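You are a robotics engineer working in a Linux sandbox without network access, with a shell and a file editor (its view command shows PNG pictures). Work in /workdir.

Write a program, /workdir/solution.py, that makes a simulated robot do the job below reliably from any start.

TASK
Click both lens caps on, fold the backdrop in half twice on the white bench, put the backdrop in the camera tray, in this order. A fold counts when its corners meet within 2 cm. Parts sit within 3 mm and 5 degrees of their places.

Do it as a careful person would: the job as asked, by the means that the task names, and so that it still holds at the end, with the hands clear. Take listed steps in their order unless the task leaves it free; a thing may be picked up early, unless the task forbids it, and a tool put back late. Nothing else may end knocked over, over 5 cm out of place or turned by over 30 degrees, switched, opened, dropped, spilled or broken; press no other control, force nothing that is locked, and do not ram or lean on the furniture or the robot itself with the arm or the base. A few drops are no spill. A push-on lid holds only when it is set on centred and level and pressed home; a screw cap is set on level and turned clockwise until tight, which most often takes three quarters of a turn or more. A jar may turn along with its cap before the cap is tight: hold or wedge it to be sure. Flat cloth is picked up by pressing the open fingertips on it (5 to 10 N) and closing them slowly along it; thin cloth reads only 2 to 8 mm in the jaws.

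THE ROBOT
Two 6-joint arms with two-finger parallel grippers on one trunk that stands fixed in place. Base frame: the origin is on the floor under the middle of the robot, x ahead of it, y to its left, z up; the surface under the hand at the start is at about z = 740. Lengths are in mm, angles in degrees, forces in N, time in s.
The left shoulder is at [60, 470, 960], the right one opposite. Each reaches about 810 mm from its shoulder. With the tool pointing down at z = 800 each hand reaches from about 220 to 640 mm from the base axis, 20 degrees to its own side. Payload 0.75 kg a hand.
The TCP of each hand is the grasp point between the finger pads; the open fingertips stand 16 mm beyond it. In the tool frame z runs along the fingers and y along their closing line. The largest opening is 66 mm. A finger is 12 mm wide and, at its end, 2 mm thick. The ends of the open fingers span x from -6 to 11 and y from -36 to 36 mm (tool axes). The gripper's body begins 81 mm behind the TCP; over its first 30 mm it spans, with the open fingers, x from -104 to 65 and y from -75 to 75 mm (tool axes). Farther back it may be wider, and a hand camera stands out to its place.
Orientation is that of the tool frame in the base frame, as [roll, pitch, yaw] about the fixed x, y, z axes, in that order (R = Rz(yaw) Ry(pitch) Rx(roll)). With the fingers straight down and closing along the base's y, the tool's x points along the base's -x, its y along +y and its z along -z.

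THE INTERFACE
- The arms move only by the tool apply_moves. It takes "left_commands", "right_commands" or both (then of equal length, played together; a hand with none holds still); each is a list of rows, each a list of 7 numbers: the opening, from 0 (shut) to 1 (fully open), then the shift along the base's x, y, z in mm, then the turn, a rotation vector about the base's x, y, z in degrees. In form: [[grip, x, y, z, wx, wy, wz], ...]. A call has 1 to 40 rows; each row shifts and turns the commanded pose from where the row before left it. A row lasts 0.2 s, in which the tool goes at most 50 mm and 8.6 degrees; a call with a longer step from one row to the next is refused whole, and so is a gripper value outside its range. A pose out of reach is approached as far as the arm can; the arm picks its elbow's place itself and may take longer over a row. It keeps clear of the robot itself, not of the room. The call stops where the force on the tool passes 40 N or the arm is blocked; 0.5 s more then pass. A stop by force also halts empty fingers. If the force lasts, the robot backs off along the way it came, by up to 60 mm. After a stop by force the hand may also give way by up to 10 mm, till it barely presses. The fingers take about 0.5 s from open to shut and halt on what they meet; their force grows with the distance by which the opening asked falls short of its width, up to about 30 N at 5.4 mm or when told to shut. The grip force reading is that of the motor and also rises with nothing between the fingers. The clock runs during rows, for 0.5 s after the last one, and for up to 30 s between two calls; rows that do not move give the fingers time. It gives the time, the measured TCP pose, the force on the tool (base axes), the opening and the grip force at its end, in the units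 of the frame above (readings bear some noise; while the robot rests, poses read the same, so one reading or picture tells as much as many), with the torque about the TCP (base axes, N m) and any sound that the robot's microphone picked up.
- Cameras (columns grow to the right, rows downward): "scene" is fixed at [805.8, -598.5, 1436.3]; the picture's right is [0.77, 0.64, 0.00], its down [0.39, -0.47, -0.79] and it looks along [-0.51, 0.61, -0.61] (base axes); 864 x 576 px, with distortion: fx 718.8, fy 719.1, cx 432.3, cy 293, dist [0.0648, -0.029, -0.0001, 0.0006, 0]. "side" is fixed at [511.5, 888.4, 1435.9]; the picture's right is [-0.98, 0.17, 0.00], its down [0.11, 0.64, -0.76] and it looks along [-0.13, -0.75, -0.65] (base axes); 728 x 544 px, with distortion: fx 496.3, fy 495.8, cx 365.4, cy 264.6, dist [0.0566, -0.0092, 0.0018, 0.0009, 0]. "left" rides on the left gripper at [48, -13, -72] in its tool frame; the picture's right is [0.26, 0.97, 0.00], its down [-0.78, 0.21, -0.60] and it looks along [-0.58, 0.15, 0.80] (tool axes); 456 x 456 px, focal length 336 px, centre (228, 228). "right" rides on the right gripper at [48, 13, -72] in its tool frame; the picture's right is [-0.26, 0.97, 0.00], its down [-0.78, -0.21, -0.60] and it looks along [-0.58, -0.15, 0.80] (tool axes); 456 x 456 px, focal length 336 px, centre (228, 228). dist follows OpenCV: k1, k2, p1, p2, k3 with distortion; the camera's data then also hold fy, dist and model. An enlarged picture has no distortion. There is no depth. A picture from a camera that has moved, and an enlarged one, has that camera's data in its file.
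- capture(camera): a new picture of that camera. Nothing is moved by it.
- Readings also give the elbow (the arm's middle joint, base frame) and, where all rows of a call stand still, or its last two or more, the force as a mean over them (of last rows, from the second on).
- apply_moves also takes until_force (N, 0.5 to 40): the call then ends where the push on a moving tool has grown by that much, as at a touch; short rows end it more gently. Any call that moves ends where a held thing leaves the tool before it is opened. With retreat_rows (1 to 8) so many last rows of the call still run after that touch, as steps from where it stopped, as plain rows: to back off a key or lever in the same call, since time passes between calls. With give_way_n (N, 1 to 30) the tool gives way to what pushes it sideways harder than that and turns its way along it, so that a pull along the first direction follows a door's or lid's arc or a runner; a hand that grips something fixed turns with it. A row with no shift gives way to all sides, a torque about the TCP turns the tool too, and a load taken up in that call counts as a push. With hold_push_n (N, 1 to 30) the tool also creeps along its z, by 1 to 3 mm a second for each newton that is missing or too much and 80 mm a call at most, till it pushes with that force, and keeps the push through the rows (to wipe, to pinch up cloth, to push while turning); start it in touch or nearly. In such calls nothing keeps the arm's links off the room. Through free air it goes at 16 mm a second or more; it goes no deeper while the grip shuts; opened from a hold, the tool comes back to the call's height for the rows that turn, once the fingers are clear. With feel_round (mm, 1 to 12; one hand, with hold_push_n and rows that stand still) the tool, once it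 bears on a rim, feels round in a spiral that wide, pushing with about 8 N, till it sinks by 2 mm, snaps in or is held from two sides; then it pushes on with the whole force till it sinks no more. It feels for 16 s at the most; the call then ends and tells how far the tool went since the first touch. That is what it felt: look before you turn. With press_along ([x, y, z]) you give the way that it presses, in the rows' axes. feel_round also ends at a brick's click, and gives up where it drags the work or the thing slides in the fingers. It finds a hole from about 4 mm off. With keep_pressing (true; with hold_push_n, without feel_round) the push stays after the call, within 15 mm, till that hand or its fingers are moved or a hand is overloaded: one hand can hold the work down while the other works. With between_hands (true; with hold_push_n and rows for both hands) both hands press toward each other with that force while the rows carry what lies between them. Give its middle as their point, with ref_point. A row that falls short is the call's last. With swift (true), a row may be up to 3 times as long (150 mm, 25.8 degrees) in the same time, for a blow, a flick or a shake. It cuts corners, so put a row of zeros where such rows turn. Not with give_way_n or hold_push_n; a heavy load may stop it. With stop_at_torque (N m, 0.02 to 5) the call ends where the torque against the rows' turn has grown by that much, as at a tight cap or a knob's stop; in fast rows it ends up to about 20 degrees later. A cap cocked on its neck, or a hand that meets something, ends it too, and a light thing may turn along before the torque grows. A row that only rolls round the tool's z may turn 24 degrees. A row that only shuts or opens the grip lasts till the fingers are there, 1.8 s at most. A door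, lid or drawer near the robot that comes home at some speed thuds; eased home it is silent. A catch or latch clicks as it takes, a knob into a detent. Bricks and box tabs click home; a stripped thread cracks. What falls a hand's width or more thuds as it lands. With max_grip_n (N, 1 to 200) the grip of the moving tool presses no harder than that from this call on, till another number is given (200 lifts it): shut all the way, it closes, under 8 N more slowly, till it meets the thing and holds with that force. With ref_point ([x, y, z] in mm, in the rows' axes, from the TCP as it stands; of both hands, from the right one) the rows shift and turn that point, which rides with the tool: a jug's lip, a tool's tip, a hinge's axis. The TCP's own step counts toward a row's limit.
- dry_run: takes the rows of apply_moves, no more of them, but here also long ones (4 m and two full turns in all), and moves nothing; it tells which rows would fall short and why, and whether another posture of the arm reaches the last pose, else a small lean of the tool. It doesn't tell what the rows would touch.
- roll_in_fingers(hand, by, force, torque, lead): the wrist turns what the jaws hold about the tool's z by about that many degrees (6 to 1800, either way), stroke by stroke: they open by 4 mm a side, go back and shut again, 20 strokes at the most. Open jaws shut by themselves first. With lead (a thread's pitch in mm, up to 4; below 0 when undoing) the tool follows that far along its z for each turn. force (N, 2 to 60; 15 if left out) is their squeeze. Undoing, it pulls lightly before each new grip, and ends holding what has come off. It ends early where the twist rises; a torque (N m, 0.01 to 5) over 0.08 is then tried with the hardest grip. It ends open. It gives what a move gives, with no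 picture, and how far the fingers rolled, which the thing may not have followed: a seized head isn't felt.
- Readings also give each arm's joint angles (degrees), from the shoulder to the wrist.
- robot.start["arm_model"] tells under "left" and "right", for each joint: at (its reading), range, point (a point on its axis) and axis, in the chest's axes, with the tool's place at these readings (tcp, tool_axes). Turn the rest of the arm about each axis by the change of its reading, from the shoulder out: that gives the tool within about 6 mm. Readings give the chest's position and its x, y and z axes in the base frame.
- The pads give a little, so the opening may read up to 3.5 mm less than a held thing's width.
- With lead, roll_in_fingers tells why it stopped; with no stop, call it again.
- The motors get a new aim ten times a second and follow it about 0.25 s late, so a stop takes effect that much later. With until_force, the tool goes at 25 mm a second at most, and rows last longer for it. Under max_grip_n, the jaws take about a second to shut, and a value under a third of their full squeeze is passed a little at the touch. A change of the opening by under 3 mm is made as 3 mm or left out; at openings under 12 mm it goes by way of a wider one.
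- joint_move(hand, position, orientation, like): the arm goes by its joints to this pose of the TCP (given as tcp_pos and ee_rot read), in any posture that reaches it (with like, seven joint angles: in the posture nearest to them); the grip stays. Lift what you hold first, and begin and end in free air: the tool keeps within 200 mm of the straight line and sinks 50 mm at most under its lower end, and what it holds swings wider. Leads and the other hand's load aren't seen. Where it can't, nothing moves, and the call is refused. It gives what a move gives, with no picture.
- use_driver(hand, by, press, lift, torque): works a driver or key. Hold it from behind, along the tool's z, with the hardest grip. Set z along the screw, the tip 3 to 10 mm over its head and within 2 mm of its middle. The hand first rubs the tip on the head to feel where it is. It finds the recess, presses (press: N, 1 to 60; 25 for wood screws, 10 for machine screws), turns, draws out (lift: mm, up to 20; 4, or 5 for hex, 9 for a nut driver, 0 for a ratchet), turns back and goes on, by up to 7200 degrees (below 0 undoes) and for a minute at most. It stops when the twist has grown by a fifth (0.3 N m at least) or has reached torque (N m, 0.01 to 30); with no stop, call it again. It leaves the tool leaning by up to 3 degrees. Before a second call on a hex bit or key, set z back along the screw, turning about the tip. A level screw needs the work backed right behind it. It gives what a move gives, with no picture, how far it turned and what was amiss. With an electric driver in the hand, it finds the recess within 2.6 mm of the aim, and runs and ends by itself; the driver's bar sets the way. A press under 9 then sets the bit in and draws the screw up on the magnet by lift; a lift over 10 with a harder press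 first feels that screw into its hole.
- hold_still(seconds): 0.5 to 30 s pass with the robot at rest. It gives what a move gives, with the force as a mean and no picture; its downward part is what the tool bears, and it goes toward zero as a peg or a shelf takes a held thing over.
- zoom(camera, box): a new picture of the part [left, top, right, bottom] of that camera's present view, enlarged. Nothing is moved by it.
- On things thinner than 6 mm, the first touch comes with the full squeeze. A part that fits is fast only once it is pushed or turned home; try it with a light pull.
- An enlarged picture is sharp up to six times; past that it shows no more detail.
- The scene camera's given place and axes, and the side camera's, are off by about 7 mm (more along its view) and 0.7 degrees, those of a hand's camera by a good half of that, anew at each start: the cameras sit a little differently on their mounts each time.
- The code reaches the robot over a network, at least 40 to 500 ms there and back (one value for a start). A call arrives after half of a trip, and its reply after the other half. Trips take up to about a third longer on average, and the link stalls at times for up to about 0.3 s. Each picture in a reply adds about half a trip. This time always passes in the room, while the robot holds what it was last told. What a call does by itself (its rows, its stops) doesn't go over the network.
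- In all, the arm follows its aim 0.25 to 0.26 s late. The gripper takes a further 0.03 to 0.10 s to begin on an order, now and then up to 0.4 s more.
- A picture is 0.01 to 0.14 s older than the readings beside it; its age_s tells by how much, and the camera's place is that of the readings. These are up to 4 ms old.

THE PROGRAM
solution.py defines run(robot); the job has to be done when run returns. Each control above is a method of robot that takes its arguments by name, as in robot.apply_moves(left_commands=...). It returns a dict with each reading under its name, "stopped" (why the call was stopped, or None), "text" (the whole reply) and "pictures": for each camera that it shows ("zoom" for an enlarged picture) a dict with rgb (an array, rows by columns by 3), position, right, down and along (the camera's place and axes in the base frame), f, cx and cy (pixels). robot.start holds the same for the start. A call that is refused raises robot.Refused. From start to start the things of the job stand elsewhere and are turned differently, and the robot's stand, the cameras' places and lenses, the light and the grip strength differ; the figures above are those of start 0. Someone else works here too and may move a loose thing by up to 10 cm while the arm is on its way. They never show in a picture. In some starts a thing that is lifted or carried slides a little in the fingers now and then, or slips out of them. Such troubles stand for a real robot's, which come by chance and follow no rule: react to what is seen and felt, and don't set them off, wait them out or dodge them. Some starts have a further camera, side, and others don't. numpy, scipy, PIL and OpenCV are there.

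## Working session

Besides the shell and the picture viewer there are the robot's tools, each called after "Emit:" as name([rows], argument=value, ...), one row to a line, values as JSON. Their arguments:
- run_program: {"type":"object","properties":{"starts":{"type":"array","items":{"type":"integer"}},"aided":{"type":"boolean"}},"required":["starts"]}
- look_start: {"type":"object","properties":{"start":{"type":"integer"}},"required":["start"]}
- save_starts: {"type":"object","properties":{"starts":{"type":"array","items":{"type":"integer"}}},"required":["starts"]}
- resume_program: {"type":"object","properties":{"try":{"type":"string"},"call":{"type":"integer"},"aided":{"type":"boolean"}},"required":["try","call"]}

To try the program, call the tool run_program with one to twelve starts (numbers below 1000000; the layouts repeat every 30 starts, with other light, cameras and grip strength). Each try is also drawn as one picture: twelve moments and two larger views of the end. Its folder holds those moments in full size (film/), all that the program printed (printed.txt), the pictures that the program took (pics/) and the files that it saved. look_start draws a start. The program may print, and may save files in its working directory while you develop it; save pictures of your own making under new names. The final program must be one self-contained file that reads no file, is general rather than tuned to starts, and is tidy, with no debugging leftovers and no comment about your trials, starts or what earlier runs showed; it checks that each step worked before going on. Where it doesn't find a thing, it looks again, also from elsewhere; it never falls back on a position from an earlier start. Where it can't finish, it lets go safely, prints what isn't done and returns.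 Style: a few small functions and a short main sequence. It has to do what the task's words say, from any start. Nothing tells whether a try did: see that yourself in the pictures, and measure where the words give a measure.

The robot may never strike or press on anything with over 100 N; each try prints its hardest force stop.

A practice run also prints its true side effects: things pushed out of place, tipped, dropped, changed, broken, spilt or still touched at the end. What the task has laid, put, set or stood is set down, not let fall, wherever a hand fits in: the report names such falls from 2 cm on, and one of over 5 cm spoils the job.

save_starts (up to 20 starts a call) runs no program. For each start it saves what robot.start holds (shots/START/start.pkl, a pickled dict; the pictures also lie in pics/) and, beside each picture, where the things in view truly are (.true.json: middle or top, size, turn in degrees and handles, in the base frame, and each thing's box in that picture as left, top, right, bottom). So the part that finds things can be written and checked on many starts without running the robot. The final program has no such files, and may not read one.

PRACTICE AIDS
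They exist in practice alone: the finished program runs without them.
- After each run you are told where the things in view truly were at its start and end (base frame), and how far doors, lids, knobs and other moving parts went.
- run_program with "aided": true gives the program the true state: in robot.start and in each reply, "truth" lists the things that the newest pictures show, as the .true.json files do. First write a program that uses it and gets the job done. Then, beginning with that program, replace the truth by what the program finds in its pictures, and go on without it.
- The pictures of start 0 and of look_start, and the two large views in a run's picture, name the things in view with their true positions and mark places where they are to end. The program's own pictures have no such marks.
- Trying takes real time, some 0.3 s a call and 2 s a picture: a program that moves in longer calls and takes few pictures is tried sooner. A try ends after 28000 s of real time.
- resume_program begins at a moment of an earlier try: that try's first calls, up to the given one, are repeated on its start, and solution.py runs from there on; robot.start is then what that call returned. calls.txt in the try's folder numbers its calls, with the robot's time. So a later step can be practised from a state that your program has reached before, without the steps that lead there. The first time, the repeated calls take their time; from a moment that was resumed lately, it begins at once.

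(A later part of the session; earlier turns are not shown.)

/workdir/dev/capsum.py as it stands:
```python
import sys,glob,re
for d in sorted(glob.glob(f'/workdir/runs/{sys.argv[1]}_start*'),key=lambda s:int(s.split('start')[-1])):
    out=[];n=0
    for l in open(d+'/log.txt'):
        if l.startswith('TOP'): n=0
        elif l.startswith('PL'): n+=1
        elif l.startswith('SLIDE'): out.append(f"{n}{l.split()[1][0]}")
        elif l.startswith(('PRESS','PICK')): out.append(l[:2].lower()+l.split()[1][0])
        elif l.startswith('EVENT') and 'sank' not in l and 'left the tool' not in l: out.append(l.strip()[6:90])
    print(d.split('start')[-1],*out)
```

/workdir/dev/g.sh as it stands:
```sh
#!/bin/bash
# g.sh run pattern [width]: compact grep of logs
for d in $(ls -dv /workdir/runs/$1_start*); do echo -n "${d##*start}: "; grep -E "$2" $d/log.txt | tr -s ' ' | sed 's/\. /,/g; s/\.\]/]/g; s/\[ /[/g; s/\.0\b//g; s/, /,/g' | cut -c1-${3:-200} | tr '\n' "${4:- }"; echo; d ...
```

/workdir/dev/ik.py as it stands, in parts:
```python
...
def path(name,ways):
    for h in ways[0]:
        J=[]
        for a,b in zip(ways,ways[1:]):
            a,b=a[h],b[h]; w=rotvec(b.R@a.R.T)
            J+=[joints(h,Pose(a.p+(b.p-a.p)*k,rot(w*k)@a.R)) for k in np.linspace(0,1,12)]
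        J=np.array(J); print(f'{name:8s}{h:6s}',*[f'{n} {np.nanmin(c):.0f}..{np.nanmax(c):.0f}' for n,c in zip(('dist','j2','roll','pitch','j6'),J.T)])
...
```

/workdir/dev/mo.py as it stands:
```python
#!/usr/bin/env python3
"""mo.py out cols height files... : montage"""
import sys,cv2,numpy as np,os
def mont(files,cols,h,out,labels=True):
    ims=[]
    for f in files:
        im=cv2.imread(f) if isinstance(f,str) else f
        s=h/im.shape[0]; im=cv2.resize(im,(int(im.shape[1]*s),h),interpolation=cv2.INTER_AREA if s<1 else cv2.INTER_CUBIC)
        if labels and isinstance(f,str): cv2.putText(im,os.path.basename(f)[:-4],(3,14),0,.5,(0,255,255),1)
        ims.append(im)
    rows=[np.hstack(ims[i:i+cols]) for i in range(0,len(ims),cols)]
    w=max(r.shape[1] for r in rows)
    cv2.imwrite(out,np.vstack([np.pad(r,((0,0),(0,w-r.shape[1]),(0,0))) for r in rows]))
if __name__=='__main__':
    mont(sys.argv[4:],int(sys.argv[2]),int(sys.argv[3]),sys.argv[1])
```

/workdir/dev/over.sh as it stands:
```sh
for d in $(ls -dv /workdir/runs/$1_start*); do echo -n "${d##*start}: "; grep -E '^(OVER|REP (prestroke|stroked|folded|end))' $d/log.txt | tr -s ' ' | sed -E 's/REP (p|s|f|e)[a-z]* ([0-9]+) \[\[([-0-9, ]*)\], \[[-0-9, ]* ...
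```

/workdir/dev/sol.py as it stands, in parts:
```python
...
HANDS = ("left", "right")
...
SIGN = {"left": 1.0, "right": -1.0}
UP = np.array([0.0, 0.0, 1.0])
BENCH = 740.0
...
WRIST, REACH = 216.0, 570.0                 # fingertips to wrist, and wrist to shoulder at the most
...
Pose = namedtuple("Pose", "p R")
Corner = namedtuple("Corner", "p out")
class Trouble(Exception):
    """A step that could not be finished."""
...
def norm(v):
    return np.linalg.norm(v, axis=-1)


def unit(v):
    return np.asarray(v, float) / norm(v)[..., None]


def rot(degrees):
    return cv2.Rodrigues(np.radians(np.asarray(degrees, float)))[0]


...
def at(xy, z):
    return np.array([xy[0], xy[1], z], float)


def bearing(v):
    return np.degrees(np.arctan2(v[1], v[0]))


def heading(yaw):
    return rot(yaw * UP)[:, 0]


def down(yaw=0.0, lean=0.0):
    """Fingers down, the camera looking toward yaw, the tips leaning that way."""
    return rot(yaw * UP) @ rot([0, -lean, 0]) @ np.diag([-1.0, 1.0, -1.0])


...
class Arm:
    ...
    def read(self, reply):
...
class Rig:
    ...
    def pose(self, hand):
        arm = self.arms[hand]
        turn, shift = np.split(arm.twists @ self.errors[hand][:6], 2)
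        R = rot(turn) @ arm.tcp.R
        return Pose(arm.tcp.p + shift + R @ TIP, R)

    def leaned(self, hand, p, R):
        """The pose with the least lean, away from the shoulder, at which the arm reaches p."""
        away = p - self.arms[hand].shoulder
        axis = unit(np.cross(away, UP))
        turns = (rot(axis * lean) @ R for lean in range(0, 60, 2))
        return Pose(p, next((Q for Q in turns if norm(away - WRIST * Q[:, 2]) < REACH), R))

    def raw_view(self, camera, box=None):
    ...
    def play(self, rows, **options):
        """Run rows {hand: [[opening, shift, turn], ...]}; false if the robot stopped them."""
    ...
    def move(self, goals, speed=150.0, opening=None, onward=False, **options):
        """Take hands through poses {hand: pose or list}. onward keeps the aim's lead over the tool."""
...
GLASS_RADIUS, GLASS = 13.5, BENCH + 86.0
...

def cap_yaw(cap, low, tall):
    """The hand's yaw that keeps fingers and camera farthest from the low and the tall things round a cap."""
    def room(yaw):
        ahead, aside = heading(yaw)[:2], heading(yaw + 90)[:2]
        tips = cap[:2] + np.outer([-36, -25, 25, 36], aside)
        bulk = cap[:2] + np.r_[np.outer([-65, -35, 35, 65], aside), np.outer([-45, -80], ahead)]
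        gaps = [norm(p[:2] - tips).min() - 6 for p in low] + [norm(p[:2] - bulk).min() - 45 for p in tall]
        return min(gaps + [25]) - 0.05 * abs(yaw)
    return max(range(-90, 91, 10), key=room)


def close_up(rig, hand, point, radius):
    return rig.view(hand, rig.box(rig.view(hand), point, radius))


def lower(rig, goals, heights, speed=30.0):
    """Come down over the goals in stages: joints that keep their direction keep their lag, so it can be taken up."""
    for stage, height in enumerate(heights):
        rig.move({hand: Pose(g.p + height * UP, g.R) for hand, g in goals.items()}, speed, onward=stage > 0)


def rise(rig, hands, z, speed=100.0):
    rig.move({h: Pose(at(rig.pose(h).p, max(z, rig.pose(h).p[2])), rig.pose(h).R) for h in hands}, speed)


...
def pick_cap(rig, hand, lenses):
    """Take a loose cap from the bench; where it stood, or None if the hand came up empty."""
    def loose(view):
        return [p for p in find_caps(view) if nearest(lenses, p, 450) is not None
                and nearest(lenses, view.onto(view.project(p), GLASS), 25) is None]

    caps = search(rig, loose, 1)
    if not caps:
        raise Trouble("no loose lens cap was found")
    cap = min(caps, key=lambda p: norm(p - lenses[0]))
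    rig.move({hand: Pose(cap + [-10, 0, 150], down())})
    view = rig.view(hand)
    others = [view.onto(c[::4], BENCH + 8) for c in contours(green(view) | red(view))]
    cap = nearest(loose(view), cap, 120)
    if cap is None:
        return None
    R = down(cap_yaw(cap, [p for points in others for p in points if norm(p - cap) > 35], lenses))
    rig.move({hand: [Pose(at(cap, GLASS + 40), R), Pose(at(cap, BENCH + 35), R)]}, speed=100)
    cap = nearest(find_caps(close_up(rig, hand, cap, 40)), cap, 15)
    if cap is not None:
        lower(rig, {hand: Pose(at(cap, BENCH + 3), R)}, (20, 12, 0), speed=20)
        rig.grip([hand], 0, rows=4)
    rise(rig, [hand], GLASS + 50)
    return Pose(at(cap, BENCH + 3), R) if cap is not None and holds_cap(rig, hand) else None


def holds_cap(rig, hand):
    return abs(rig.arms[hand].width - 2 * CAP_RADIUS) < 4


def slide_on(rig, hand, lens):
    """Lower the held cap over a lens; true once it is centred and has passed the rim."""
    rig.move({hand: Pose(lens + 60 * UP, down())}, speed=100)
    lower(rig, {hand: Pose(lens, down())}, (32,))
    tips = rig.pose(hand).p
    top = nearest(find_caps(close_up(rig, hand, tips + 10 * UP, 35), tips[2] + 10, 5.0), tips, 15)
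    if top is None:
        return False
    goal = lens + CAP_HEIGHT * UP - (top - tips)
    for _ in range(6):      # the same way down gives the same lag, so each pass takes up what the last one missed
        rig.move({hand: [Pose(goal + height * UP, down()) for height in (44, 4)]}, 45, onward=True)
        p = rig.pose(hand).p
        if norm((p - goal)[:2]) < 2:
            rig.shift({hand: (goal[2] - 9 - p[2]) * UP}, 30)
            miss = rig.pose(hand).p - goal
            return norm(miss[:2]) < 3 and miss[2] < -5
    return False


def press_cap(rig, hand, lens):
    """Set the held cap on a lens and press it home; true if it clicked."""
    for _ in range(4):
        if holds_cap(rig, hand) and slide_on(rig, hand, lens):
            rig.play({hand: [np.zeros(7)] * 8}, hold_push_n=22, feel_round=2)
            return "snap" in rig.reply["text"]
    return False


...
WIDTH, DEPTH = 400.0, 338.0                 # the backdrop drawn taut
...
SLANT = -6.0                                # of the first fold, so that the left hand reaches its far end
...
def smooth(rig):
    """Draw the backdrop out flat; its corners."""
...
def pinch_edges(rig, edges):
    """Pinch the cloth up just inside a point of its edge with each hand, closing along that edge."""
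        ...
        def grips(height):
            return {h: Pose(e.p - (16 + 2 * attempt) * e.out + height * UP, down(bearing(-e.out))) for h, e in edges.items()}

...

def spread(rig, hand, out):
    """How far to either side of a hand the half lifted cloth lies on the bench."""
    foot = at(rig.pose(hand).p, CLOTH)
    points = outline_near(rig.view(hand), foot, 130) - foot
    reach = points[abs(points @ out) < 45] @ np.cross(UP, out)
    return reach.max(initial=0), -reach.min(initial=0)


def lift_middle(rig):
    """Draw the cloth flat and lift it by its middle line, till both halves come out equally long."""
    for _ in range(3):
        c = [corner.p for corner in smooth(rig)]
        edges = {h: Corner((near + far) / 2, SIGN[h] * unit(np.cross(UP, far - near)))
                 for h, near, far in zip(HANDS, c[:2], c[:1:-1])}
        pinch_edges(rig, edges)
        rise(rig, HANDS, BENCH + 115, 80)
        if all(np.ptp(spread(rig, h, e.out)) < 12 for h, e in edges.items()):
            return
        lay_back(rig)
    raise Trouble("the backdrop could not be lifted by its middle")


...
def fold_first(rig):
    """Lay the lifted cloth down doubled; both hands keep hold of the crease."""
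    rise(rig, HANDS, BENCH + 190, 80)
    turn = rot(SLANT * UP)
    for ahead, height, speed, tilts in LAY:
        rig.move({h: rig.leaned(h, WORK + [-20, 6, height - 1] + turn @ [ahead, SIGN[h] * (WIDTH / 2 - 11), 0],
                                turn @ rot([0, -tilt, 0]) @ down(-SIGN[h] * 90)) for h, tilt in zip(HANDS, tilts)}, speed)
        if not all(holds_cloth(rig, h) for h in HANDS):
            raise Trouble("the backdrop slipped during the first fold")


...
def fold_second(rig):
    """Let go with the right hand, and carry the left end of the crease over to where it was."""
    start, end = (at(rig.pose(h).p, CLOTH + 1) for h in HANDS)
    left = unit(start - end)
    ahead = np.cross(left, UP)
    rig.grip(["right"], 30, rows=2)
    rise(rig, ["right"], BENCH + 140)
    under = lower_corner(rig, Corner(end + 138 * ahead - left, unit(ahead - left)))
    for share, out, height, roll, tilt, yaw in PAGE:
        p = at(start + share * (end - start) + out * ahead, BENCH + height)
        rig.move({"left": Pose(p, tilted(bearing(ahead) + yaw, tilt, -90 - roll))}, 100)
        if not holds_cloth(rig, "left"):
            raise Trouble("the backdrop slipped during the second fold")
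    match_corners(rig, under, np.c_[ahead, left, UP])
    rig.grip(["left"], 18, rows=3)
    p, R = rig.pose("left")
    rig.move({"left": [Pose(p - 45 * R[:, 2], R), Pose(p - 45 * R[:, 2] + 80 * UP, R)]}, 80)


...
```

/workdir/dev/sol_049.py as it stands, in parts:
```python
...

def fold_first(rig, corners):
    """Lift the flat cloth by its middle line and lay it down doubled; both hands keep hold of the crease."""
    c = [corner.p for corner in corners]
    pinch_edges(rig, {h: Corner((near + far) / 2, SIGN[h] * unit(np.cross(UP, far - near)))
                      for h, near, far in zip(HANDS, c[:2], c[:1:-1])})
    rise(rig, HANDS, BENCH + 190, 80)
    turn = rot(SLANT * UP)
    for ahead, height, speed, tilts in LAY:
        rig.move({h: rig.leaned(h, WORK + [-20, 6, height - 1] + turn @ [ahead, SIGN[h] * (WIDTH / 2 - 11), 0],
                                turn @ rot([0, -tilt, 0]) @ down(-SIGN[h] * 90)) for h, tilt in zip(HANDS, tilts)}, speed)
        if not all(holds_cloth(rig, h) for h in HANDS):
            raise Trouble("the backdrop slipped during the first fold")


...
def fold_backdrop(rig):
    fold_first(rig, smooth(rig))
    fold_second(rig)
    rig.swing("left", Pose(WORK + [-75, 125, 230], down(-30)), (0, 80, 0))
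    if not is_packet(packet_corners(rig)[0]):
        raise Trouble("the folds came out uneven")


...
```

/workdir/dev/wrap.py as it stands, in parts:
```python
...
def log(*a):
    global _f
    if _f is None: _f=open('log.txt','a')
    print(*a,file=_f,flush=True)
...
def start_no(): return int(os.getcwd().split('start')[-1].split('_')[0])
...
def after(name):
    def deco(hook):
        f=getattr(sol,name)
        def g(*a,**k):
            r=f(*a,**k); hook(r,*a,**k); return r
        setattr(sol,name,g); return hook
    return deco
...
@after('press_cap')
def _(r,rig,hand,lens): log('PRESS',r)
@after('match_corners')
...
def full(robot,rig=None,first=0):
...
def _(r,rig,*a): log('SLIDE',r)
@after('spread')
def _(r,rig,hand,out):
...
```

```bash
cd /workdir; python3 - <<'E'
s=open('dev/sol.py').read()
def rep(a,b):
    global s
    assert s.count(a)==1,(s.count(a),a)
    s=s.replace(a,b)
rep('''    def leaned(self, hand, p, R):
        """The pose with the least lean, away from the shoulder, at which the arm reaches p."""
        away = p - self.arms[hand].shoulder
        axis = unit(np.cross(away, UP))
        turns = (rot(axis * lean) @ R for lean in range(0, 60, 2))
        return Pose(p, next((Q for Q in turns if norm(away - WRIST * Q[:, 2]) < REACH), R))
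''','''    def reaches(self, hand, p, R):
        return norm(p - WRIST * R[:, 2] - self.arms[hand].shoulder) < REACH

    def leaned(self, hand, p, R):
        """The pose with the least lean, away from the shoulder, at which the arm reaches p."""
        axis = unit(np.cross(p - self.arms[hand].shoulder, UP))
        turns = (rot(axis * lean) @ R for lean in range(0, 60, 2))
        return Pose(p, next((Q for Q in turns if self.reaches(hand, p, Q)), R))
''')
a=s.index('def cap_yaw('); b=s.index('def close_up(')
s=s[:a]+'''def cap_grip(rig, hand, cap, low, tall):
    """The hand's yaw and lean, in reach, that keep it farthest from the low and the tall things round a cap."""
    def room(grip):
        yaw, lean = grip
        ahead, aside = heading(yaw)[:2], heading(yaw + 90)[:2]
        tips = cap[:2] + np.outer([-36, -25, 25, 36], aside)
        bulk = cap[:2] - 1.5 * lean * ahead + np.r_[np.outer([-65, -35, 35, 65], aside), np.outer([-45, -80], ahead)]
        gaps = [norm(p[:2] - tips).min() - 6 for p in low] + [norm(p[:2] - bulk).min() - 45 for p in tall]
        return min(gaps + [25]) - 0.05 * abs(yaw) - 2 * lean

    grips = [(yaw, lean) for yaw in range(-90, 91, 10) for lean in range(0, 31, 3)
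             if rig.reaches(hand, at(cap, GLASS + 20), down(yaw, lean))]
    if not grips:
        raise Trouble("a lens cap is out of reach")
    return max(grips, key=room)


'''+s[b:]
rep('''    """Take a loose cap from the bench; where it stood, or None if the hand came up empty."""''','''    """Take a loose cap from the bench; the pose in which it was taken, or None if the hand came up empty."""''')
rep('''    rig.move({hand: Pose(cap + [-10, 0, 150], down())})''','''    rig.move({hand: rig.leaned(hand, cap + [-10, 0, 150], down())})''')
rep('''    R = down(cap_yaw(cap, [p for points in others for p in points if norm(p - cap) > 35], lenses))''','''    R = down(*cap_grip(rig, hand, cap, [p for points in others for p in points if norm(p - cap) > 35], lenses))''')
rep('''def slide_on(rig, hand, lens):''','''def slide_on(rig, hand, lens, R):''')
rep('''    rig.move({hand: Pose(lens + 60 * UP, down())}, speed=100)
    lower(rig, {hand: Pose(lens, down())}, (32,))''','''    rig.move({hand: Pose(lens + 60 * UP, R)}, speed=100)
    lower(rig, {hand: Pose(lens, R)}, (32,))''')
rep('''[Pose(goal + height * UP, down()) for height in (44, 4)]''','''[Pose(goal + height * UP, R) for height in (44, 4)]''')
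rep('''def press_cap(rig, hand, lens):
    """Set the held cap on a lens and press it home; true if it clicked."""
    for _ in range(4):
        if holds_cap(rig, hand) and slide_on(rig, hand, lens):
            rig.play({hand: [np.zeros(7)] * 8}, hold_push_n=22, feel_round=2)
''','''def press_cap(rig, hand, lens, taken):
    """Set the held cap on a lens, level as it was taken, and press it home; true if it clicked."""
    R = rot((90 - bearing(taken.R[:, 1])) * UP) @ taken.R
    for _ in range(4):
        if holds_cap(rig, hand) and slide_on(rig, hand, lens, R):
            plumb = rig.arms[hand].tcp.R @ rig.pose(hand).R.T @ -UP
            rig.play({hand: [np.zeros(7)] * 8}, hold_push_n=22, feel_round=2, press_along=plumb.tolist())
''')
rep('''press_cap(rig, hand, lens)
            if not''','''press_cap(rig, hand, lens, place)
            if not''')
# drop the tent check
a=s.index('def spread('); b=s.index('    turn = rot(SLANT * UP)')
s=s[:a]+'''def fold_first(rig, corners):
    """Lift the flat cloth by its middle line and lay it down doubled; both hands keep hold of the crease."""
    c = [corner.p for corner in corners]
    pinch_edges(rig, {h: Corner((near + far) / 2, SIGN[h] * unit(np.cross(UP, far - near)))
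                      for h, near, far in zip(HANDS, c[:2], c[:1:-1])})
    rise(rig, HANDS, BENCH + 190, 80)
'''+s[b:]
rep('''    lift_middle(rig)
    fold_first(rig)
''','''    fold_first(rig, smooth(rig))
''')
rep('(16 + 2 * attempt) * e.out','(9 + 2 * attempt) * e.out')
rep('(WIDTH / 2 - 11)','(WIDTH / 2 - 6)')
rep('end + 138 * ahead - left,','end + 138 * ahead + 4 * left,')
open('dev/sol.py','w').write(s)
w=open('dev/wrap.py').read()
w=w[:w.index("@after('spread')")]
w=w.replace("def _(r,rig,hand,lens): log('PRESS',r)","def _(r,rig,*a): log('PRESS',r)")
w+='''@after('cap_grip')
def _(r,rig,hand,cap,*a): log('GRIP',r,cap[:2])
'''
open('dev/wrap.py','w').write(w)
E
grep -n 'call 39\|^PICK' runs/059_start89/log.txt | head -3 | cut -c1-80; sed -n 30,40p runs/059_start89/calls.txt
cat > solution.py <<'E'
import sys; sys.path.insert(0,'/workdir/dev')
from wrap import *
def run(robot):
    if start_no()%2:
        f=sol.cap_grip
        def g(rig,hand,cap,low,tall):
            yaw,lean=f(rig,hand,cap,low,tall); lean=max(lean,(10,20)[start_no()//2%2]); log('FORCED',yaw,lean); return yaw,lean
        sol.cap_grip=g
    full(robot)
E
```

```text
4:PICK False 66.0
6:EVENT call 39 t 53.7 None right hand out of reach, approached as far as the ar
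12:PICK False 0.0
30 38.5 s zoom
31 42.1 s apply_moves
32 42.4 s zoom
33 42.9 s zoom
34 45.2 s apply_moves
35 46.8 s apply_moves
36 48.0 s apply_moves
37 50.3 s apply_moves
38 50.6 s zoom
39 53.7 s apply_moves
40 54.1 s zoom
```

Emit:
run_program(starts=[60,66,77,78,75,89,90,91,92,93,94,95], aided=true)

```text
start 60: the program ran to its end; ended at 253 s after 184 calls; force stops 0; side effects: none; picture: runs/060_start60/film.png
truly, at the start (base frame, mm): lens cap middle [328.0, -154.0, 747.0], turned -96.0 degrees; lens cap middle [311.0, -340.0, 747.0], turned -103.0 degrees; backdrop middle [495.0, 29.0, 751.0], its own corners [[350.0, 154.0, 741.0], [403.0, -125.0, 741.0], [639.0, -96.0, 741.0], [592.0, 188.0, 741.0]], 53% lying open; white bench top [595.0, 470.0, 740.0], turned -90.0 degrees; backdrop tray top [465.0, 405.0, 744.0], turned -90.0 degrees
truly, at the end (base frame, mm): lens cap middle [529.0, -290.0, 821.0], turned -97.0 degrees; lens cap middle [461.0, -290.0, 821.0], turned -102.0 degrees; backdrop middle [459.0, 392.0, 750.0], its own corners [[532.0, 299.0, 750.0], [537.0, 296.0, 746.0], [537.0, 295.0, 748.0], [538.0, 302.0, 749.0]], 27% lying open; white bench top [595.0, 470.0, 740.0], turned -90.0 degrees; backdrop tray top [465.0, 405.0, 744.0], turned -90.0 degrees; camera tray middle [465.0, 405.0, 757.0], turned -90.0 degrees; stack tube middle [525.0, 610.0, 790.0], turned -90.0 degrees; test slug middle [395.0, 640.0, 752.0], turned -90.0 degrees; test slug middle [375.0, 720.0, 752.0], turned -90.0 degrees; tube bridge middle [515.0, 710.0, 763.0], turned -95.0 degrees; filter bowl middle [575.0, -630.0, 790.0], turned -90.0 degrees

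start 66: the program ran to its end; ended at 257 s after 187 calls; force stops 0; side effects: none; picture: runs/060_start66/film.png
truly, at the start (base frame, mm): lens cap middle [403.0, -166.0, 747.0], turned -87.0 degrees; lens cap middle [341.0, -209.0, 747.0], turned -88.0 degrees; backdrop middle [495.0, 29.0, 751.0], its own corners [[350.0, 154.0, 741.0], [403.0, -125.0, 741.0], [639.0, -96.0, 741.0], [592.0, 188.0, 741.0]], 53% lying open; white bench top [595.0, 470.0, 740.0], turned -90.0 degrees; backdrop tray top [465.0, 405.0, 744.0], turned -90.0 degrees; camera tray middle [465.0, 405.0, 757.0], turned -90.0 degrees
truly, at the end (base frame, mm): lens cap middle [529.0, -290.0, 821.0], turned -138.0 degrees; lens cap middle [461.0, -290.0, 821.0], turned -89.0 degrees; backdrop middle [468.0, 386.0, 749.0], its own corners [[529.0, 282.0, 751.0], [531.0, 282.0, 746.0], [530.0, 283.0, 747.0], [533.0, 281.0, 749.0]], 27% lying open; white bench top [595.0, 470.0, 740.0], turned -90.0 degrees; backdrop tray top [465.0, 405.0, 744.0], turned -90.0 degrees; camera tray middle [465.0, 405.0, 757.0], turned -90.0 degrees; stack tube middle [525.0, 610.0, 790.0], turned -90.0 degrees; test slug middle [395.0, 640.0, 752.0], turned -90.0 degrees; test slug middle [375.0, 720.0, 752.0], turned -90.0 degrees; tube bridge middle [515.0, 710.0, 763.0], turned -95.0 degrees; filter bowl middle [575.0, -630.0, 790.0], turned -90.0 degrees

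start 77: the program ran to its end; ended at 269 s after 194 calls; force stops 0; side effects: none; picture: runs/060_start77/film.png
truly, at the start (base frame, mm): lens cap middle [319.0, -245.0, 747.0], turned -89.0 degrees; lens cap middle [333.0, -362.0, 747.0], turned -90.0 degrees; backdrop middle [495.0, 29.0, 751.0], its own corners [[350.0, 154.0, 741.0], [403.0, -125.0, 741.0], [639.0, -96.0, 741.0], [592.0, 188.0, 741.0]], 53% lying open; white bench top [595.0, 470.0, 740.0], turned -90.0 degrees; backdrop tray top [465.0, 405.0, 744.0], turned -90.0 degrees; camera tray middle [465.0, 405.0, 757.0], turned -90.0 degrees
truly, at the end (base frame, mm): lens cap middle [529.0, -290.0, 821.0], turned -87.0 degrees; lens cap middle [461.0, -290.0, 821.0], turned -85.0 degrees; backdrop middle [452.0, 402.0, 749.0], its own corners [[528.0, 307.0, 749.0], [526.0, 310.0, 745.0], [528.0, 309.0, 747.0], [533.0, 310.0, 748.0]], 27% lying open; white bench top [595.0, 470.0, 740.0], turned -90.0 degrees; backdrop tray top [465.0, 405.0, 744.0], turned -90.0 degrees; camera tray middle [465.0, 405.0, 757.0], turned -90.0 degrees; stack tube middle [525.0, 610.0, 790.0], turned -90.0 degrees; test slug middle [395.0, 640.0, 752.0], turned -90.0 degrees; tube bridge middle [515.0, 710.0, 763.0], turned -95.0 degrees; test slug middle [375.0, 720.0, 752.0], turned -90.0 degrees; filter bowl middle [575.0, -630.0, 790.0], turned -90.0 degrees

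start 78: the program ran to its end; ended at 233 s after 184 calls; force stops 0; side effects: none; picture: runs/060_start78/film.png
truly, at the start (base frame, mm): lens cap middle [309.0, -250.0, 747.0], turned -61.0 degrees; lens cap middle [469.0, -375.0, 747.0], turned -87.0 degrees; backdrop middle [495.0, 29.0, 751.0], its own corners [[350.0, 154.0, 741.0], [403.0, -125.0, 741.0], [639.0, -96.0, 741.0], [592.0, 188.0, 741.0]], 53% lying open; white bench top [595.0, 470.0, 740.0], turned -90.0 degrees; backdrop tray top [465.0, 405.0, 744.0], turned -90.0 degrees; camera tray middle [465.0, 405.0, 757.0], turned -90.0 degrees
truly, at the end (base frame, mm): lens cap middle [529.0, -290.0, 821.0], turned -60.0 degrees; lens cap middle [461.0, -290.0, 821.0], turned -146.0 degrees; backdrop middle [454.0, 393.0, 749.0], its own corners [[527.0, 296.0, 749.0], [528.0, 298.0, 746.0], [526.0, 294.0, 747.0], [531.0, 296.0, 747.0]], 27% lying open; white bench top [595.0, 470.0, 740.0], turned -90.0 degrees; backdrop tray top [465.0, 405.0, 744.0], turned -90.0 degrees; camera tray middle [465.0, 405.0, 757.0], turned -90.0 degrees; stack tube middle [525.0, 610.0, 790.0], turned -90.0 degrees; test slug middle [395.0, 640.0, 752.0], turned -90.0 degrees; test slug middle [375.0, 720.0, 752.0], turned -90.0 degrees; tube bridge middle [515.0, 710.0, 763.0], turned -95.0 degrees; filter bowl middle [575.0, -630.0, 790.0], turned -90.0 degrees

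start 75: the program ran to its end; ended at 328 s after 202 calls; force stops 0; side effects: none; picture: runs/060_start75/film.png
truly, at the start (base frame, mm): lens cap middle [468.0, -151.0, 747.0], turned -68.0 degrees; lens cap middle [386.0, -282.0, 747.0], turned -95.0 degrees; backdrop middle [495.0, 29.0, 751.0], its own corners [[350.0, 154.0, 741.0], [403.0, -125.0, 741.0], [639.0, -96.0, 741.0], [592.0, 188.0, 741.0]], 53% lying open; white bench top [595.0, 470.0, 740.0], turned -90.0 degrees; backdrop tray top [465.0, 405.0, 744.0], turned -90.0 degrees; camera tray middle [465.0, 405.0, 757.0], turned -90.0 degrees
truly, at the end (base frame, mm): lens cap middle [529.0, -290.0, 821.0], turned -11.0 degrees; lens cap middle [461.0, -290.0, 821.0], turned -96.0 degrees; backdrop middle [460.0, 395.0, 750.0], its own corners [[539.0, 302.0, 750.0], [535.0, 300.0, 746.0], [534.0, 298.0, 748.0], [547.0, 310.0, 746.0]], 26% lying open; white bench top [595.0, 470.0, 740.0], turned -90.0 degrees; backdrop tray top [465.0, 405.0, 744.0], turned -90.0 degrees; camera tray middle [465.0, 405.0, 757.0], turned -90.0 degrees; stack tube middle [525.0, 610.0, 790.0], turned -90.0 degrees; test slug middle [395.0, 640.0, 752.0], turned -90.0 degrees; tube bridge middle [515.0, 710.0, 763.0], turned -95.0 degrees; test slug middle [375.0, 720.0, 752.0], turned -90.0 degrees; filter bowl middle [575.0, -630.0, 790.0], turned -90.0 degrees

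start 89: the program ran to its end; ended at 299 s after 194 calls; force stops 0; side effects: none; picture: runs/060_start89/film.png
truly, at the start (base frame, mm): lens cap middle [498.0, -178.0, 747.0], turned -109.0 degrees; lens cap middle [300.0, -213.0, 747.0], turned -57.0 degrees; backdrop middle [495.0, 29.0, 751.0], its own corners [[350.0, 154.0, 741.0], [403.0, -125.0, 741.0], [639.0, -96.0, 741.0], [592.0, 188.0, 741.0]], 53% lying open; white bench top [595.0, 470.0, 740.0], turned -90.0 degrees; backdrop tray top [465.0, 405.0, 744.0], turned -90.0 degrees; camera tray middle [465.0, 405.0, 757.0], turned -90.0 degrees
truly, at the end (base frame, mm): lens cap middle [461.0, -290.0, 821.0], turned -89.0 degrees; lens cap middle [529.0, -290.0, 821.0], turned -56.0 degrees; backdrop middle [453.0, 393.0, 749.0], its own corners [[532.0, 301.0, 749.0], [528.0, 303.0, 745.0], [530.0, 300.0, 747.0], [537.0, 303.0, 747.0]], 27% lying open; white bench top [595.0, 470.0, 740.0], turned -90.0 degrees; backdrop tray top [465.0, 405.0, 744.0], turned -90.0 degrees; camera tray middle [465.0, 405.0, 757.0], turned -90.0 degrees; stack tube middle [525.0, 610.0, 790.0], turned -90.0 degrees; test slug middle [395.0, 640.0, 752.0], turned -90.0 degrees; tube bridge middle [515.0, 710.0, 763.0], turned -95.0 degrees; test slug middle [375.0, 720.0, 752.0], turned -90.0 degrees; filter bowl middle [575.0, -630.0, 790.0], turned -90.0 degrees

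start 90: the program ran to its end; ended at 252 s after 183 calls; force stops 0; side effects: none; picture: runs/060_start90/film.png
truly, at the start (base frame, mm): lens cap middle [328.0, -154.0, 747.0], turned -96.0 degrees; lens cap middle [311.0, -340.0, 747.0], turned -103.0 degrees; backdrop middle [495.0, 29.0, 751.0], its own corners [[350.0, 154.0, 741.0], [403.0, -125.0, 741.0], [639.0, -96.0, 741.0], [592.0, 188.0, 741.0]], 53% lying open; white bench top [595.0, 470.0, 740.0], turned -90.0 degrees; backdrop tray top [465.0, 405.0, 744.0], turned -90.0 degrees; camera tray middle [465.0, 405.0, 757.0], turned -90.0 degrees
truly, at the end (base frame, mm): lens cap middle [529.0, -290.0, 821.0], turned -99.0 degrees; lens cap middle [461.0, -290.0, 821.0], turned -102.0 degrees; backdrop middle [455.0, 400.0, 749.0], its own corners [[526.0, 301.0, 749.0], [527.0, 301.0, 747.0], [525.0, 298.0, 748.0], [532.0, 307.0, 748.0]], 27% lying open; white bench top [595.0, 470.0, 740.0], turned -90.0 degrees; backdrop tray top [465.0, 405.0, 744.0], turned -90.0 degrees; camera tray middle [465.0, 405.0, 757.0], turned -90.0 degrees; stack tube middle [525.0, 610.0, 790.0], turned -90.0 degrees; test slug middle [395.0, 640.0, 752.0], turned -90.0 degrees; test slug middle [375.0, 720.0, 752.0], turned -90.0 degrees; tube bridge middle [515.0, 710.0, 763.0], turned -95.0 degrees; filter bowl middle [575.0, -630.0, 790.0], turned -90.0 degrees

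start 91: the program ran to its end; ended at 232 s after 184 calls; force stops 0; side effects: none; picture: runs/060_start91/film.png
truly, at the start (base frame, mm): lens cap middle [291.0, -140.0, 747.0], turned -85.0 degrees; lens cap middle [406.0, -206.0, 747.0], turned -119.0 degrees; backdrop middle [495.0, 29.0, 751.0], its own corners [[350.0, 154.0, 741.0], [403.0, -125.0, 741.0], [639.0, -96.0, 741.0], [592.0, 188.0, 741.0]], 53% lying open; white bench top [595.0, 470.0, 740.0], turned -90.0 degrees; backdrop tray top [465.0, 405.0, 744.0], turned -90.0 degrees; camera tray middle [465.0, 405.0, 757.0], turned -90.0 degrees
truly, at the end (base frame, mm): lens cap middle [529.0, -290.0, 821.0], turned -83.0 degrees; lens cap middle [461.0, -290.0, 821.0], turned -99.0 degrees; backdrop middle [455.0, 402.0, 748.0], its own corners [[527.0, 303.0, 749.0], [532.0, 309.0, 746.0], [531.0, 307.0, 747.0], [532.0, 307.0, 748.0]], 27% lying open; white bench top [595.0, 470.0, 740.0], turned -90.0 degrees; backdrop tray top [465.0, 405.0, 744.0], turned -90.0 degrees; camera tray middle [465.0, 405.0, 757.0], turned -90.0 degrees; stack tube middle [525.0, 610.0, 790.0], turned -90.0 degrees; test slug middle [395.0, 640.0, 752.0], turned -90.0 degrees; test slug middle [375.0, 720.0, 752.0], turned -90.0 degrees; tube bridge middle [515.0, 710.0, 763.0], turned -95.0 degrees; filter bowl middle [575.0, -630.0, 790.0], turned -90.0 degrees

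start 92: the program ran to its end; ended at 240 s after 194 calls; force stops 0; side effects: none; picture: runs/060_start92/film.png
truly, at the start (base frame, mm): lens cap middle [368.0, -241.0, 747.0], turned -97.0 degrees; lens cap middle [296.0, -319.0, 747.0], turned -55.0 degrees; backdrop middle [495.0, 29.0, 751.0], its own corners [[350.0, 154.0, 741.0], [403.0, -125.0, 741.0], [639.0, -96.0, 741.0], [592.0, 188.0, 741.0]], 53% lying open; white bench top [595.0, 470.0, 740.0], turned -90.0 degrees; backdrop tray top [465.0, 405.0, 744.0], turned -90.0 degrees; camera tray middle [465.0, 405.0, 757.0], turned -90.0 degrees
truly, at the end (base frame, mm): lens cap middle [529.0, -290.0, 821.0], turned -94.0 degrees; lens cap middle [461.0, -290.0, 821.0], turned -55.0 degrees; backdrop middle [451.0, 402.0, 749.0], its own corners [[528.0, 308.0, 749.0], [525.0, 309.0, 745.0], [527.0, 308.0, 747.0], [533.0, 310.0, 748.0]], 28% lying open; white bench top [595.0, 470.0, 740.0], turned -90.0 degrees; backdrop tray top [465.0, 405.0, 744.0], turned -90.0 degrees; camera tray middle [465.0, 405.0, 757.0], turned -90.0 degrees; stack tube middle [525.0, 610.0, 790.0], turned -90.0 degrees; test slug middle [395.0, 640.0, 752.0], turned -90.0 degrees; test slug middle [375.0, 720.0, 752.0], turned -90.0 degrees; tube bridge middle [515.0, 710.0, 763.0], turned -95.0 degrees; filter bowl middle [575.0, -630.0, 790.0], turned -90.0 degrees

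start 93: the program ran to its end; ended at 234 s after 186 calls; force stops 0; side effects: none; picture: runs/060_start93/film.png
truly, at the start (base frame, mm): lens cap middle [406.0, -155.0, 747.0], turned -75.0 degrees; lens cap middle [300.0, -248.0, 747.0], turned -113.0 degrees; backdrop middle [495.0, 29.0, 751.0], its own corners [[350.0, 154.0, 741.0], [403.0, -125.0, 741.0], [639.0, -96.0, 741.0], [592.0, 188.0, 741.0]], 53% lying open; white bench top [595.0, 470.0, 740.0], turned -90.0 degrees; backdrop tray top [465.0, 405.0, 744.0], turned -90.0 degrees
truly, at the end (base frame, mm): lens cap middle [529.0, -290.0, 821.0], turned -146.0 degrees; lens cap middle [461.0, -290.0, 821.0], turned -113.0 degrees; backdrop middle [462.0, 395.0, 750.0], its own corners [[544.0, 312.0, 749.0], [544.0, 303.0, 746.0], [545.0, 300.0, 748.0], [552.0, 317.0, 748.0]], 27% lying open; white bench top [595.0, 470.0, 740.0], turned -90.0 degrees; backdrop tray top [465.0, 405.0, 744.0], turned -90.0 degrees; camera tray middle [465.0, 405.0, 757.0], turned -90.0 degrees; stack tube middle [525.0, 610.0, 790.0], turned -90.0 degrees; test slug middle [395.0, 640.0, 752.0], turned -90.0 degrees; tube bridge middle [515.0, 710.0, 763.0], turned -95.0 degrees; test slug middle [375.0, 720.0, 752.0], turned -90.0 degrees; filter bowl middle [575.0, -630.0, 790.0], turned -90.0 degrees

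start 94: the program ran to its end; ended at 265 s after 194 calls; force stops 0; side effects: none; picture: runs/060_start94/film.png
truly, at the start (base frame, mm): lens cap middle [350.0, -252.0, 747.0], turned -69.0 degrees; lens cap middle [290.0, -349.0, 747.0], turned -94.0 degrees; backdrop middle [495.0, 29.0, 751.0], its own corners [[350.0, 154.0, 741.0], [403.0, -125.0, 741.0], [639.0, -96.0, 741.0], [592.0, 188.0, 741.0]], 53% lying open; white bench top [595.0, 470.0, 740.0], turned -90.0 degrees; backdrop tray top [465.0, 405.0, 744.0], turned -90.0 degrees
truly, at the end (base frame, mm): lens cap middle [461.0, -290.0, 821.0], turned -79.0 degrees; lens cap middle [529.0, -290.0, 821.0], turned -94.0 degrees; backdrop middle [448.0, 400.0, 749.0], its own corners [[522.0, 301.0, 749.0], [520.0, 307.0, 745.0], [521.0, 305.0, 747.0], [528.0, 306.0, 747.0]], 27% lying open; white bench top [595.0, 470.0, 740.0], turned -90.0 degrees; backdrop tray top [465.0, 405.0, 744.0], turned -90.0 degrees; camera tray middle [465.0, 405.0, 757.0], turned -90.0 degrees; stack tube middle [525.0, 610.0, 790.0], turned -90.0 degrees; test slug middle [395.0, 640.0, 752.0], turned -90.0 degrees; tube bridge middle [515.0, 710.0, 763.0], turned -95.0 degrees; test slug middle [375.0, 720.0, 752.0], turned -90.0 degrees; filter bowl middle [575.0, -630.0, 790.0], turned -90.0 degrees

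start 95: the program ran to its end; ended at 283 s after 192 calls; force stops 0; side effects: none; picture: runs/060_start95/film.png
truly, at the start (base frame, mm): lens cap middle [324.0, -154.0, 747.0], turned -76.0 degrees; lens cap middle [325.0, -229.0, 747.0], turned -124.0 degrees; backdrop middle [495.0, 29.0, 751.0], its own corners [[350.0, 154.0, 741.0], [403.0, -125.0, 741.0], [639.0, -96.0, 741.0], [592.0, 188.0, 741.0]], 53% lying open; white bench top [595.0, 470.0, 740.0], turned -90.0 degrees; backdrop tray top [465.0, 405.0, 744.0], turned -90.0 degrees; camera tray middle [465.0, 405.0, 757.0], turned -90.0 degrees
truly, at the end (base frame, mm): lens cap middle [529.0, -290.0, 821.0], turned -77.0 degrees; lens cap middle [461.0, -290.0, 821.0], turned -84.0 degrees; backdrop middle [457.0, 392.0, 749.0], its own corners [[522.0, 289.0, 750.0], [518.0, 290.0, 745.0], [521.0, 290.0, 747.0], [525.0, 289.0, 748.0]], 27% lying open; white bench top [595.0, 470.0, 740.0], turned -90.0 degrees; backdrop tray top [465.0, 405.0, 744.0], turned -90.0 degrees; camera tray middle [465.0, 405.0, 757.0], turned -90.0 degrees; stack tube middle [525.0, 610.0, 790.0], turned -90.0 degrees; test slug middle [395.0, 640.0, 752.0], turned -90.0 degrees; tube bridge middle [515.0, 710.0, 763.0], turned -95.0 degrees; test slug middle [375.0, 720.0, 752.0], turned -90.0 degrees; filter bowl middle [575.0, -630.0, 790.0], turned -90.0 degrees
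```

```bash
cd /workdir; cp dev/sol.py dev/sol_060.py; python3 dev/capsum.py 060 | cut -c1-250; dev/g.sh 060 '^PAIR|TROUBLE' 60 | awk '{print $1,$3,$4,$8,$9,$10,$11,$12,$13,$14}' | tr '\n' ';'; echo; bash dev/over.sh 060 1 | cut -c1-230; grep -h -E 'FORCED|GRIP' runs/060_start{75,77,89,95}/log.txt | tr '\n' ' '
```

```text
60 piT 2T prT piT 2T prT
66 piT 2T prT piT 2T prT
75 piT 3T prT piT 2T prT call 161 t 251.4 None left hand out of reach, approached as far as the arm can: row  call 162 t 252.5 None left hand out of reach, approached as far as the arm can: row  call 165 t 254.9 None left hand out of reach, approache
77 piF piT 2T prT piT 2T prT
78 piT 2T prT piT 2T prT
89 piF piT 2T prT piT 2T prT
90 piT 2T prT piT 2T prT
91 piT 3T prT piT 2T prT
92 piF piT 2T prT piT 2T prT
93 piT 2T prT piT 2T prT
94 piF piT 2T prT piT 2T prT
95 piT 3T prT piT 2F 3T prT
60: [-1,5] [-1,4]       ;66: [-1,6] [0,4]       ;75: [-1,5] [-1,3]       ;77: [-2,5] [0,4]       ;78: [-2,5] [2,6]       ;89: [-1,6] [0,5]       ;90: [-2,6] [4,6]       ;91: [-1,7] [4,7]       ;92: [-4,5] [-1,4]       ;93: [-2,5] [0,4]       ;94: [-3,6] [-1,5]       ;95: [-2,3] [-5,2]       ;
60: [31 33](22,35|32,45) P55(22,33|32,43) S48(22,27|28,37) [30 28](20,29|27,38) [20 8](8,11|17,23) [20 8](8,11|17,23) [9 -6](-5,-4|5,8) F14(-3,-5|6,5) E7(-5,4|1,6) 
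66: [33 33](29,34|34,39) P52(29,32|33,38) S38(23,20|27,24) [30 20](23,22|26,26) [22 10](12,11|17,17) [21 9](12,11|17,17) [8 -7](-3,-5|3,0) F13(-2,-9|3,-3) E5(-2,0|2,-2) 
75: P404(2,402|4,398) S391(-8,388|-1,382) [31 50](27,55|36,59) P69(26,52|35,56) S49(16,31|24,38) [28 39](17,35|25,41) [14 17](3,1|15,20) [14 17](3,1|15,20) [14 -3](3,1|15,20) F26(0,-5|13,16) E18(4,3|12,11) 
77: [40 43](32,43|41,50) P65(31,42|41,49) S40(18,19|26,26) [26 19](14,19|22,27) [20 7](7,8|16,16) [20 7](7,8|16,16) [10 -7](-3,-6|6,3) F14(-3,-10|6,-1) E8(1,-2|6,0) 
78: [34 35](24,36|35,42) P55(23,34|34,39) S43(25,26|29,28) [32 26](23,27|27,31) [21 8](10,8|16,13) [21 7](10,8|16,13) [10 -5](-1,-5|5,0) F13(-2,-9|4,-3) E5(0,0|4,0) 
89: [46 46](39,51|47,57) P74(39,49|47,55) S42(24,26|28,29) [31 26](23,27|27,30) [20 10](10,12|16,16) [20 10](10,12|16,16) [9 -6](0,-1|9,6) F12(-1,-5|8,2) E9(3,0|8,2) 
90: [35 42](24,43|36,54) P65(22,40|34,51) S40(10,23|15,33) [19 27](9,25|14,37) [13 13](-1,0|8,17) [13 13](-1,0|8,17) [8 -12](-3,-7|6,9) F19(-4,-13|5,4) E11(0,2|6,8) 
91: [36 37](24,38|37,44) P57(23,34|35,40) S38(15,20|22,26) [27 23](14,21|21,28) [19 12](6,11|14,18) [19 12](6,11|14,18) [6 -8](-7,-7|2,1) F19(-8,-12|1,-4) E8(-4,-5|0,-1) 
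92: [41 42](35,45|41,50) P65(35,43|42,49) S45(23,27|28,32) [31 27](22,29|28,34) [22 7](10,8|18,17) [22 7](10,8|18,17) [10 -6](-3,-4|7,4) F12(-2,-7|7,1) E9(2,0|7,2) 
93: [34 42](24,43|36,53) P64(24,41|36,51) S52(20,31|28,42) [29 31](18,33|27,43) [18 10](5,8|17,23) [18 8](5,8|17,23) [12 -7](2,3|13,17) F22(1,-1|13,13) E18(0,10|8,16) 
94: [35 35](24,36|36,46) P58(24,34|36,43) S41(16,22|24,30) [26 24](15,25|23,32) [19 4](6,4|15,13) [19 4](6,4|15,13) [11 -9](-4,-7|8,2) F15(-4,-11|8,-2) E8(2,-5|8,0) 
95: [38 40](30,41|39,46) P62(32,40|41,45) S40(23,21|29,26) [31 22](20,21|26,27) [21 10](8,10|15,16) [21 10](8,10|15,16) [9 -8](-4,-5|5,2) F13(-3,-8|7,-1) E8(2,-1|6,-1) 
GRIP (0, 0) [ 391.7 -276.3] FORCED 0 20 GRIP (-60, 0) [ 472.6 -143.4] FORCED -60 20 GRIP (0, 0) [ 331.5 -361.5] FORCED 0 10 GRIP (0, 0) [ 373.5 -282. ] FORCED 0 10 GRIP (0, 0) [ 315.4 -243.9] FORCED 0 10 GRIP (-50, 0) [ 499.8 -177.6] FORCED -50 10 GRIP (-20, 0) [ 410.3 -198.1] FORCED -20 10 GRIP (0, 0) [ 301.5 -214.6] FORCED 0 10 GRIP (-40, 0) [ 324.2 -223.7] FORCED -40 20 GRIP (0, 0) [ 322.4 -148.6] FORCED 0 20 
```

```bash
cd /workdir; grep -E 'EVENT|OVER|matched' runs/060_start75/log.txt | tail -14 | cut -c1-230; grep -hE '^OVER' runs/060_start{90,93,78,66}/log.txt | sed 's/.*hand//' | tr -d '\n'; echo; python3 dev/mo.py m.png 5 300 runs/060_start75/p*over.png runs/060_start93/p*over.png runs/060_start{75,93,90,78,66}/p*folded.png
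```

```text
EVENT call 46 t 68.8 stopped in row 8 (right hand): it sank and bears again, or is held from two sides; the commanded pose is now the measured one heard: snap stopped in row 8 (right hand): it sank and bears again, or is held from
EVENT call 72 t 110.2 stopped in row 8 (right hand): it sank and bears again, or is held from two sides; the commanded pose is now the measured one heard: snap stopped in row 8 (right hand): it sank and bears again, or is held fro
OVER [31. 50.] [[27, 55], [36, 59], [2, 6]] hand [-110.   37.   21.]
OVER [28. 39.] [[17, 35], [25, 41], [4, 8]] hand [-119.   40.   20.]
OVER [14. 17.] [[3, 1], [15, 20], [4, 8]] hand [-122.   12.   35.]
EVENT call 161 t 251.4 None left hand out of reach, approached as far as the arm can: row 1 (row 1: joint 2 at its end (1 is at the shoulder); short by 5.0 mm
EVENT call 162 t 252.5 None left hand out of reach, approached as far as the arm can: row 1 (row 1: joint 2 at its end (1 is at the shoulder); short by 5.0 mm
OVER [14. 17.] [[3, 1], [15, 20], [4, 8]] hand [-123.   10.   32.]
EVENT call 165 t 254.9 None left hand out of reach, approached as far as the arm can: row 1 (row 1: joint 2 at its end (1 is at the shoulder); short by 5.0 mm
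EVENT call 166 t 256.1 None left hand out of reach, approached as far as the arm can: row 1 (row 1: joint 2 at its end (1 is at the shoulder); short by 16.0 m
OVER [14. -3.] [[3, 1], [15, 20], [4, 8]] hand [-126.    8.   31.]
REP matched 25 [[-1, -5], [2, 4], [-2, -4], [13, 15]] at [557, -190, 742]
 259.9 matched   l p[ 433.3 -150.7  760.8] lag[ -2.7   4.8 -26.9] F[  6.4 -17.4  -9. ] w2.5
 [-106.   37.   19.] [-123.   31.   20.] [-123.   12.   37.] [-123.   12.   37.] [-129.   -0.   33.] [-111.   34.   20.] [-118.   34.   21.] [-121.   15.   41.] [-121.   15.   41.] [-131.    8.   31.] [-113.   36.   18.] [-117.   36.   22.] [-124.   25.   35.] [-124.   25.   35.] [-138.   23.   31.] [-114.   32.   20.] [-119.   31.   17.] [-124.   24.   32.] [-124.   24.   32.] [-137.   19.   34.]
```

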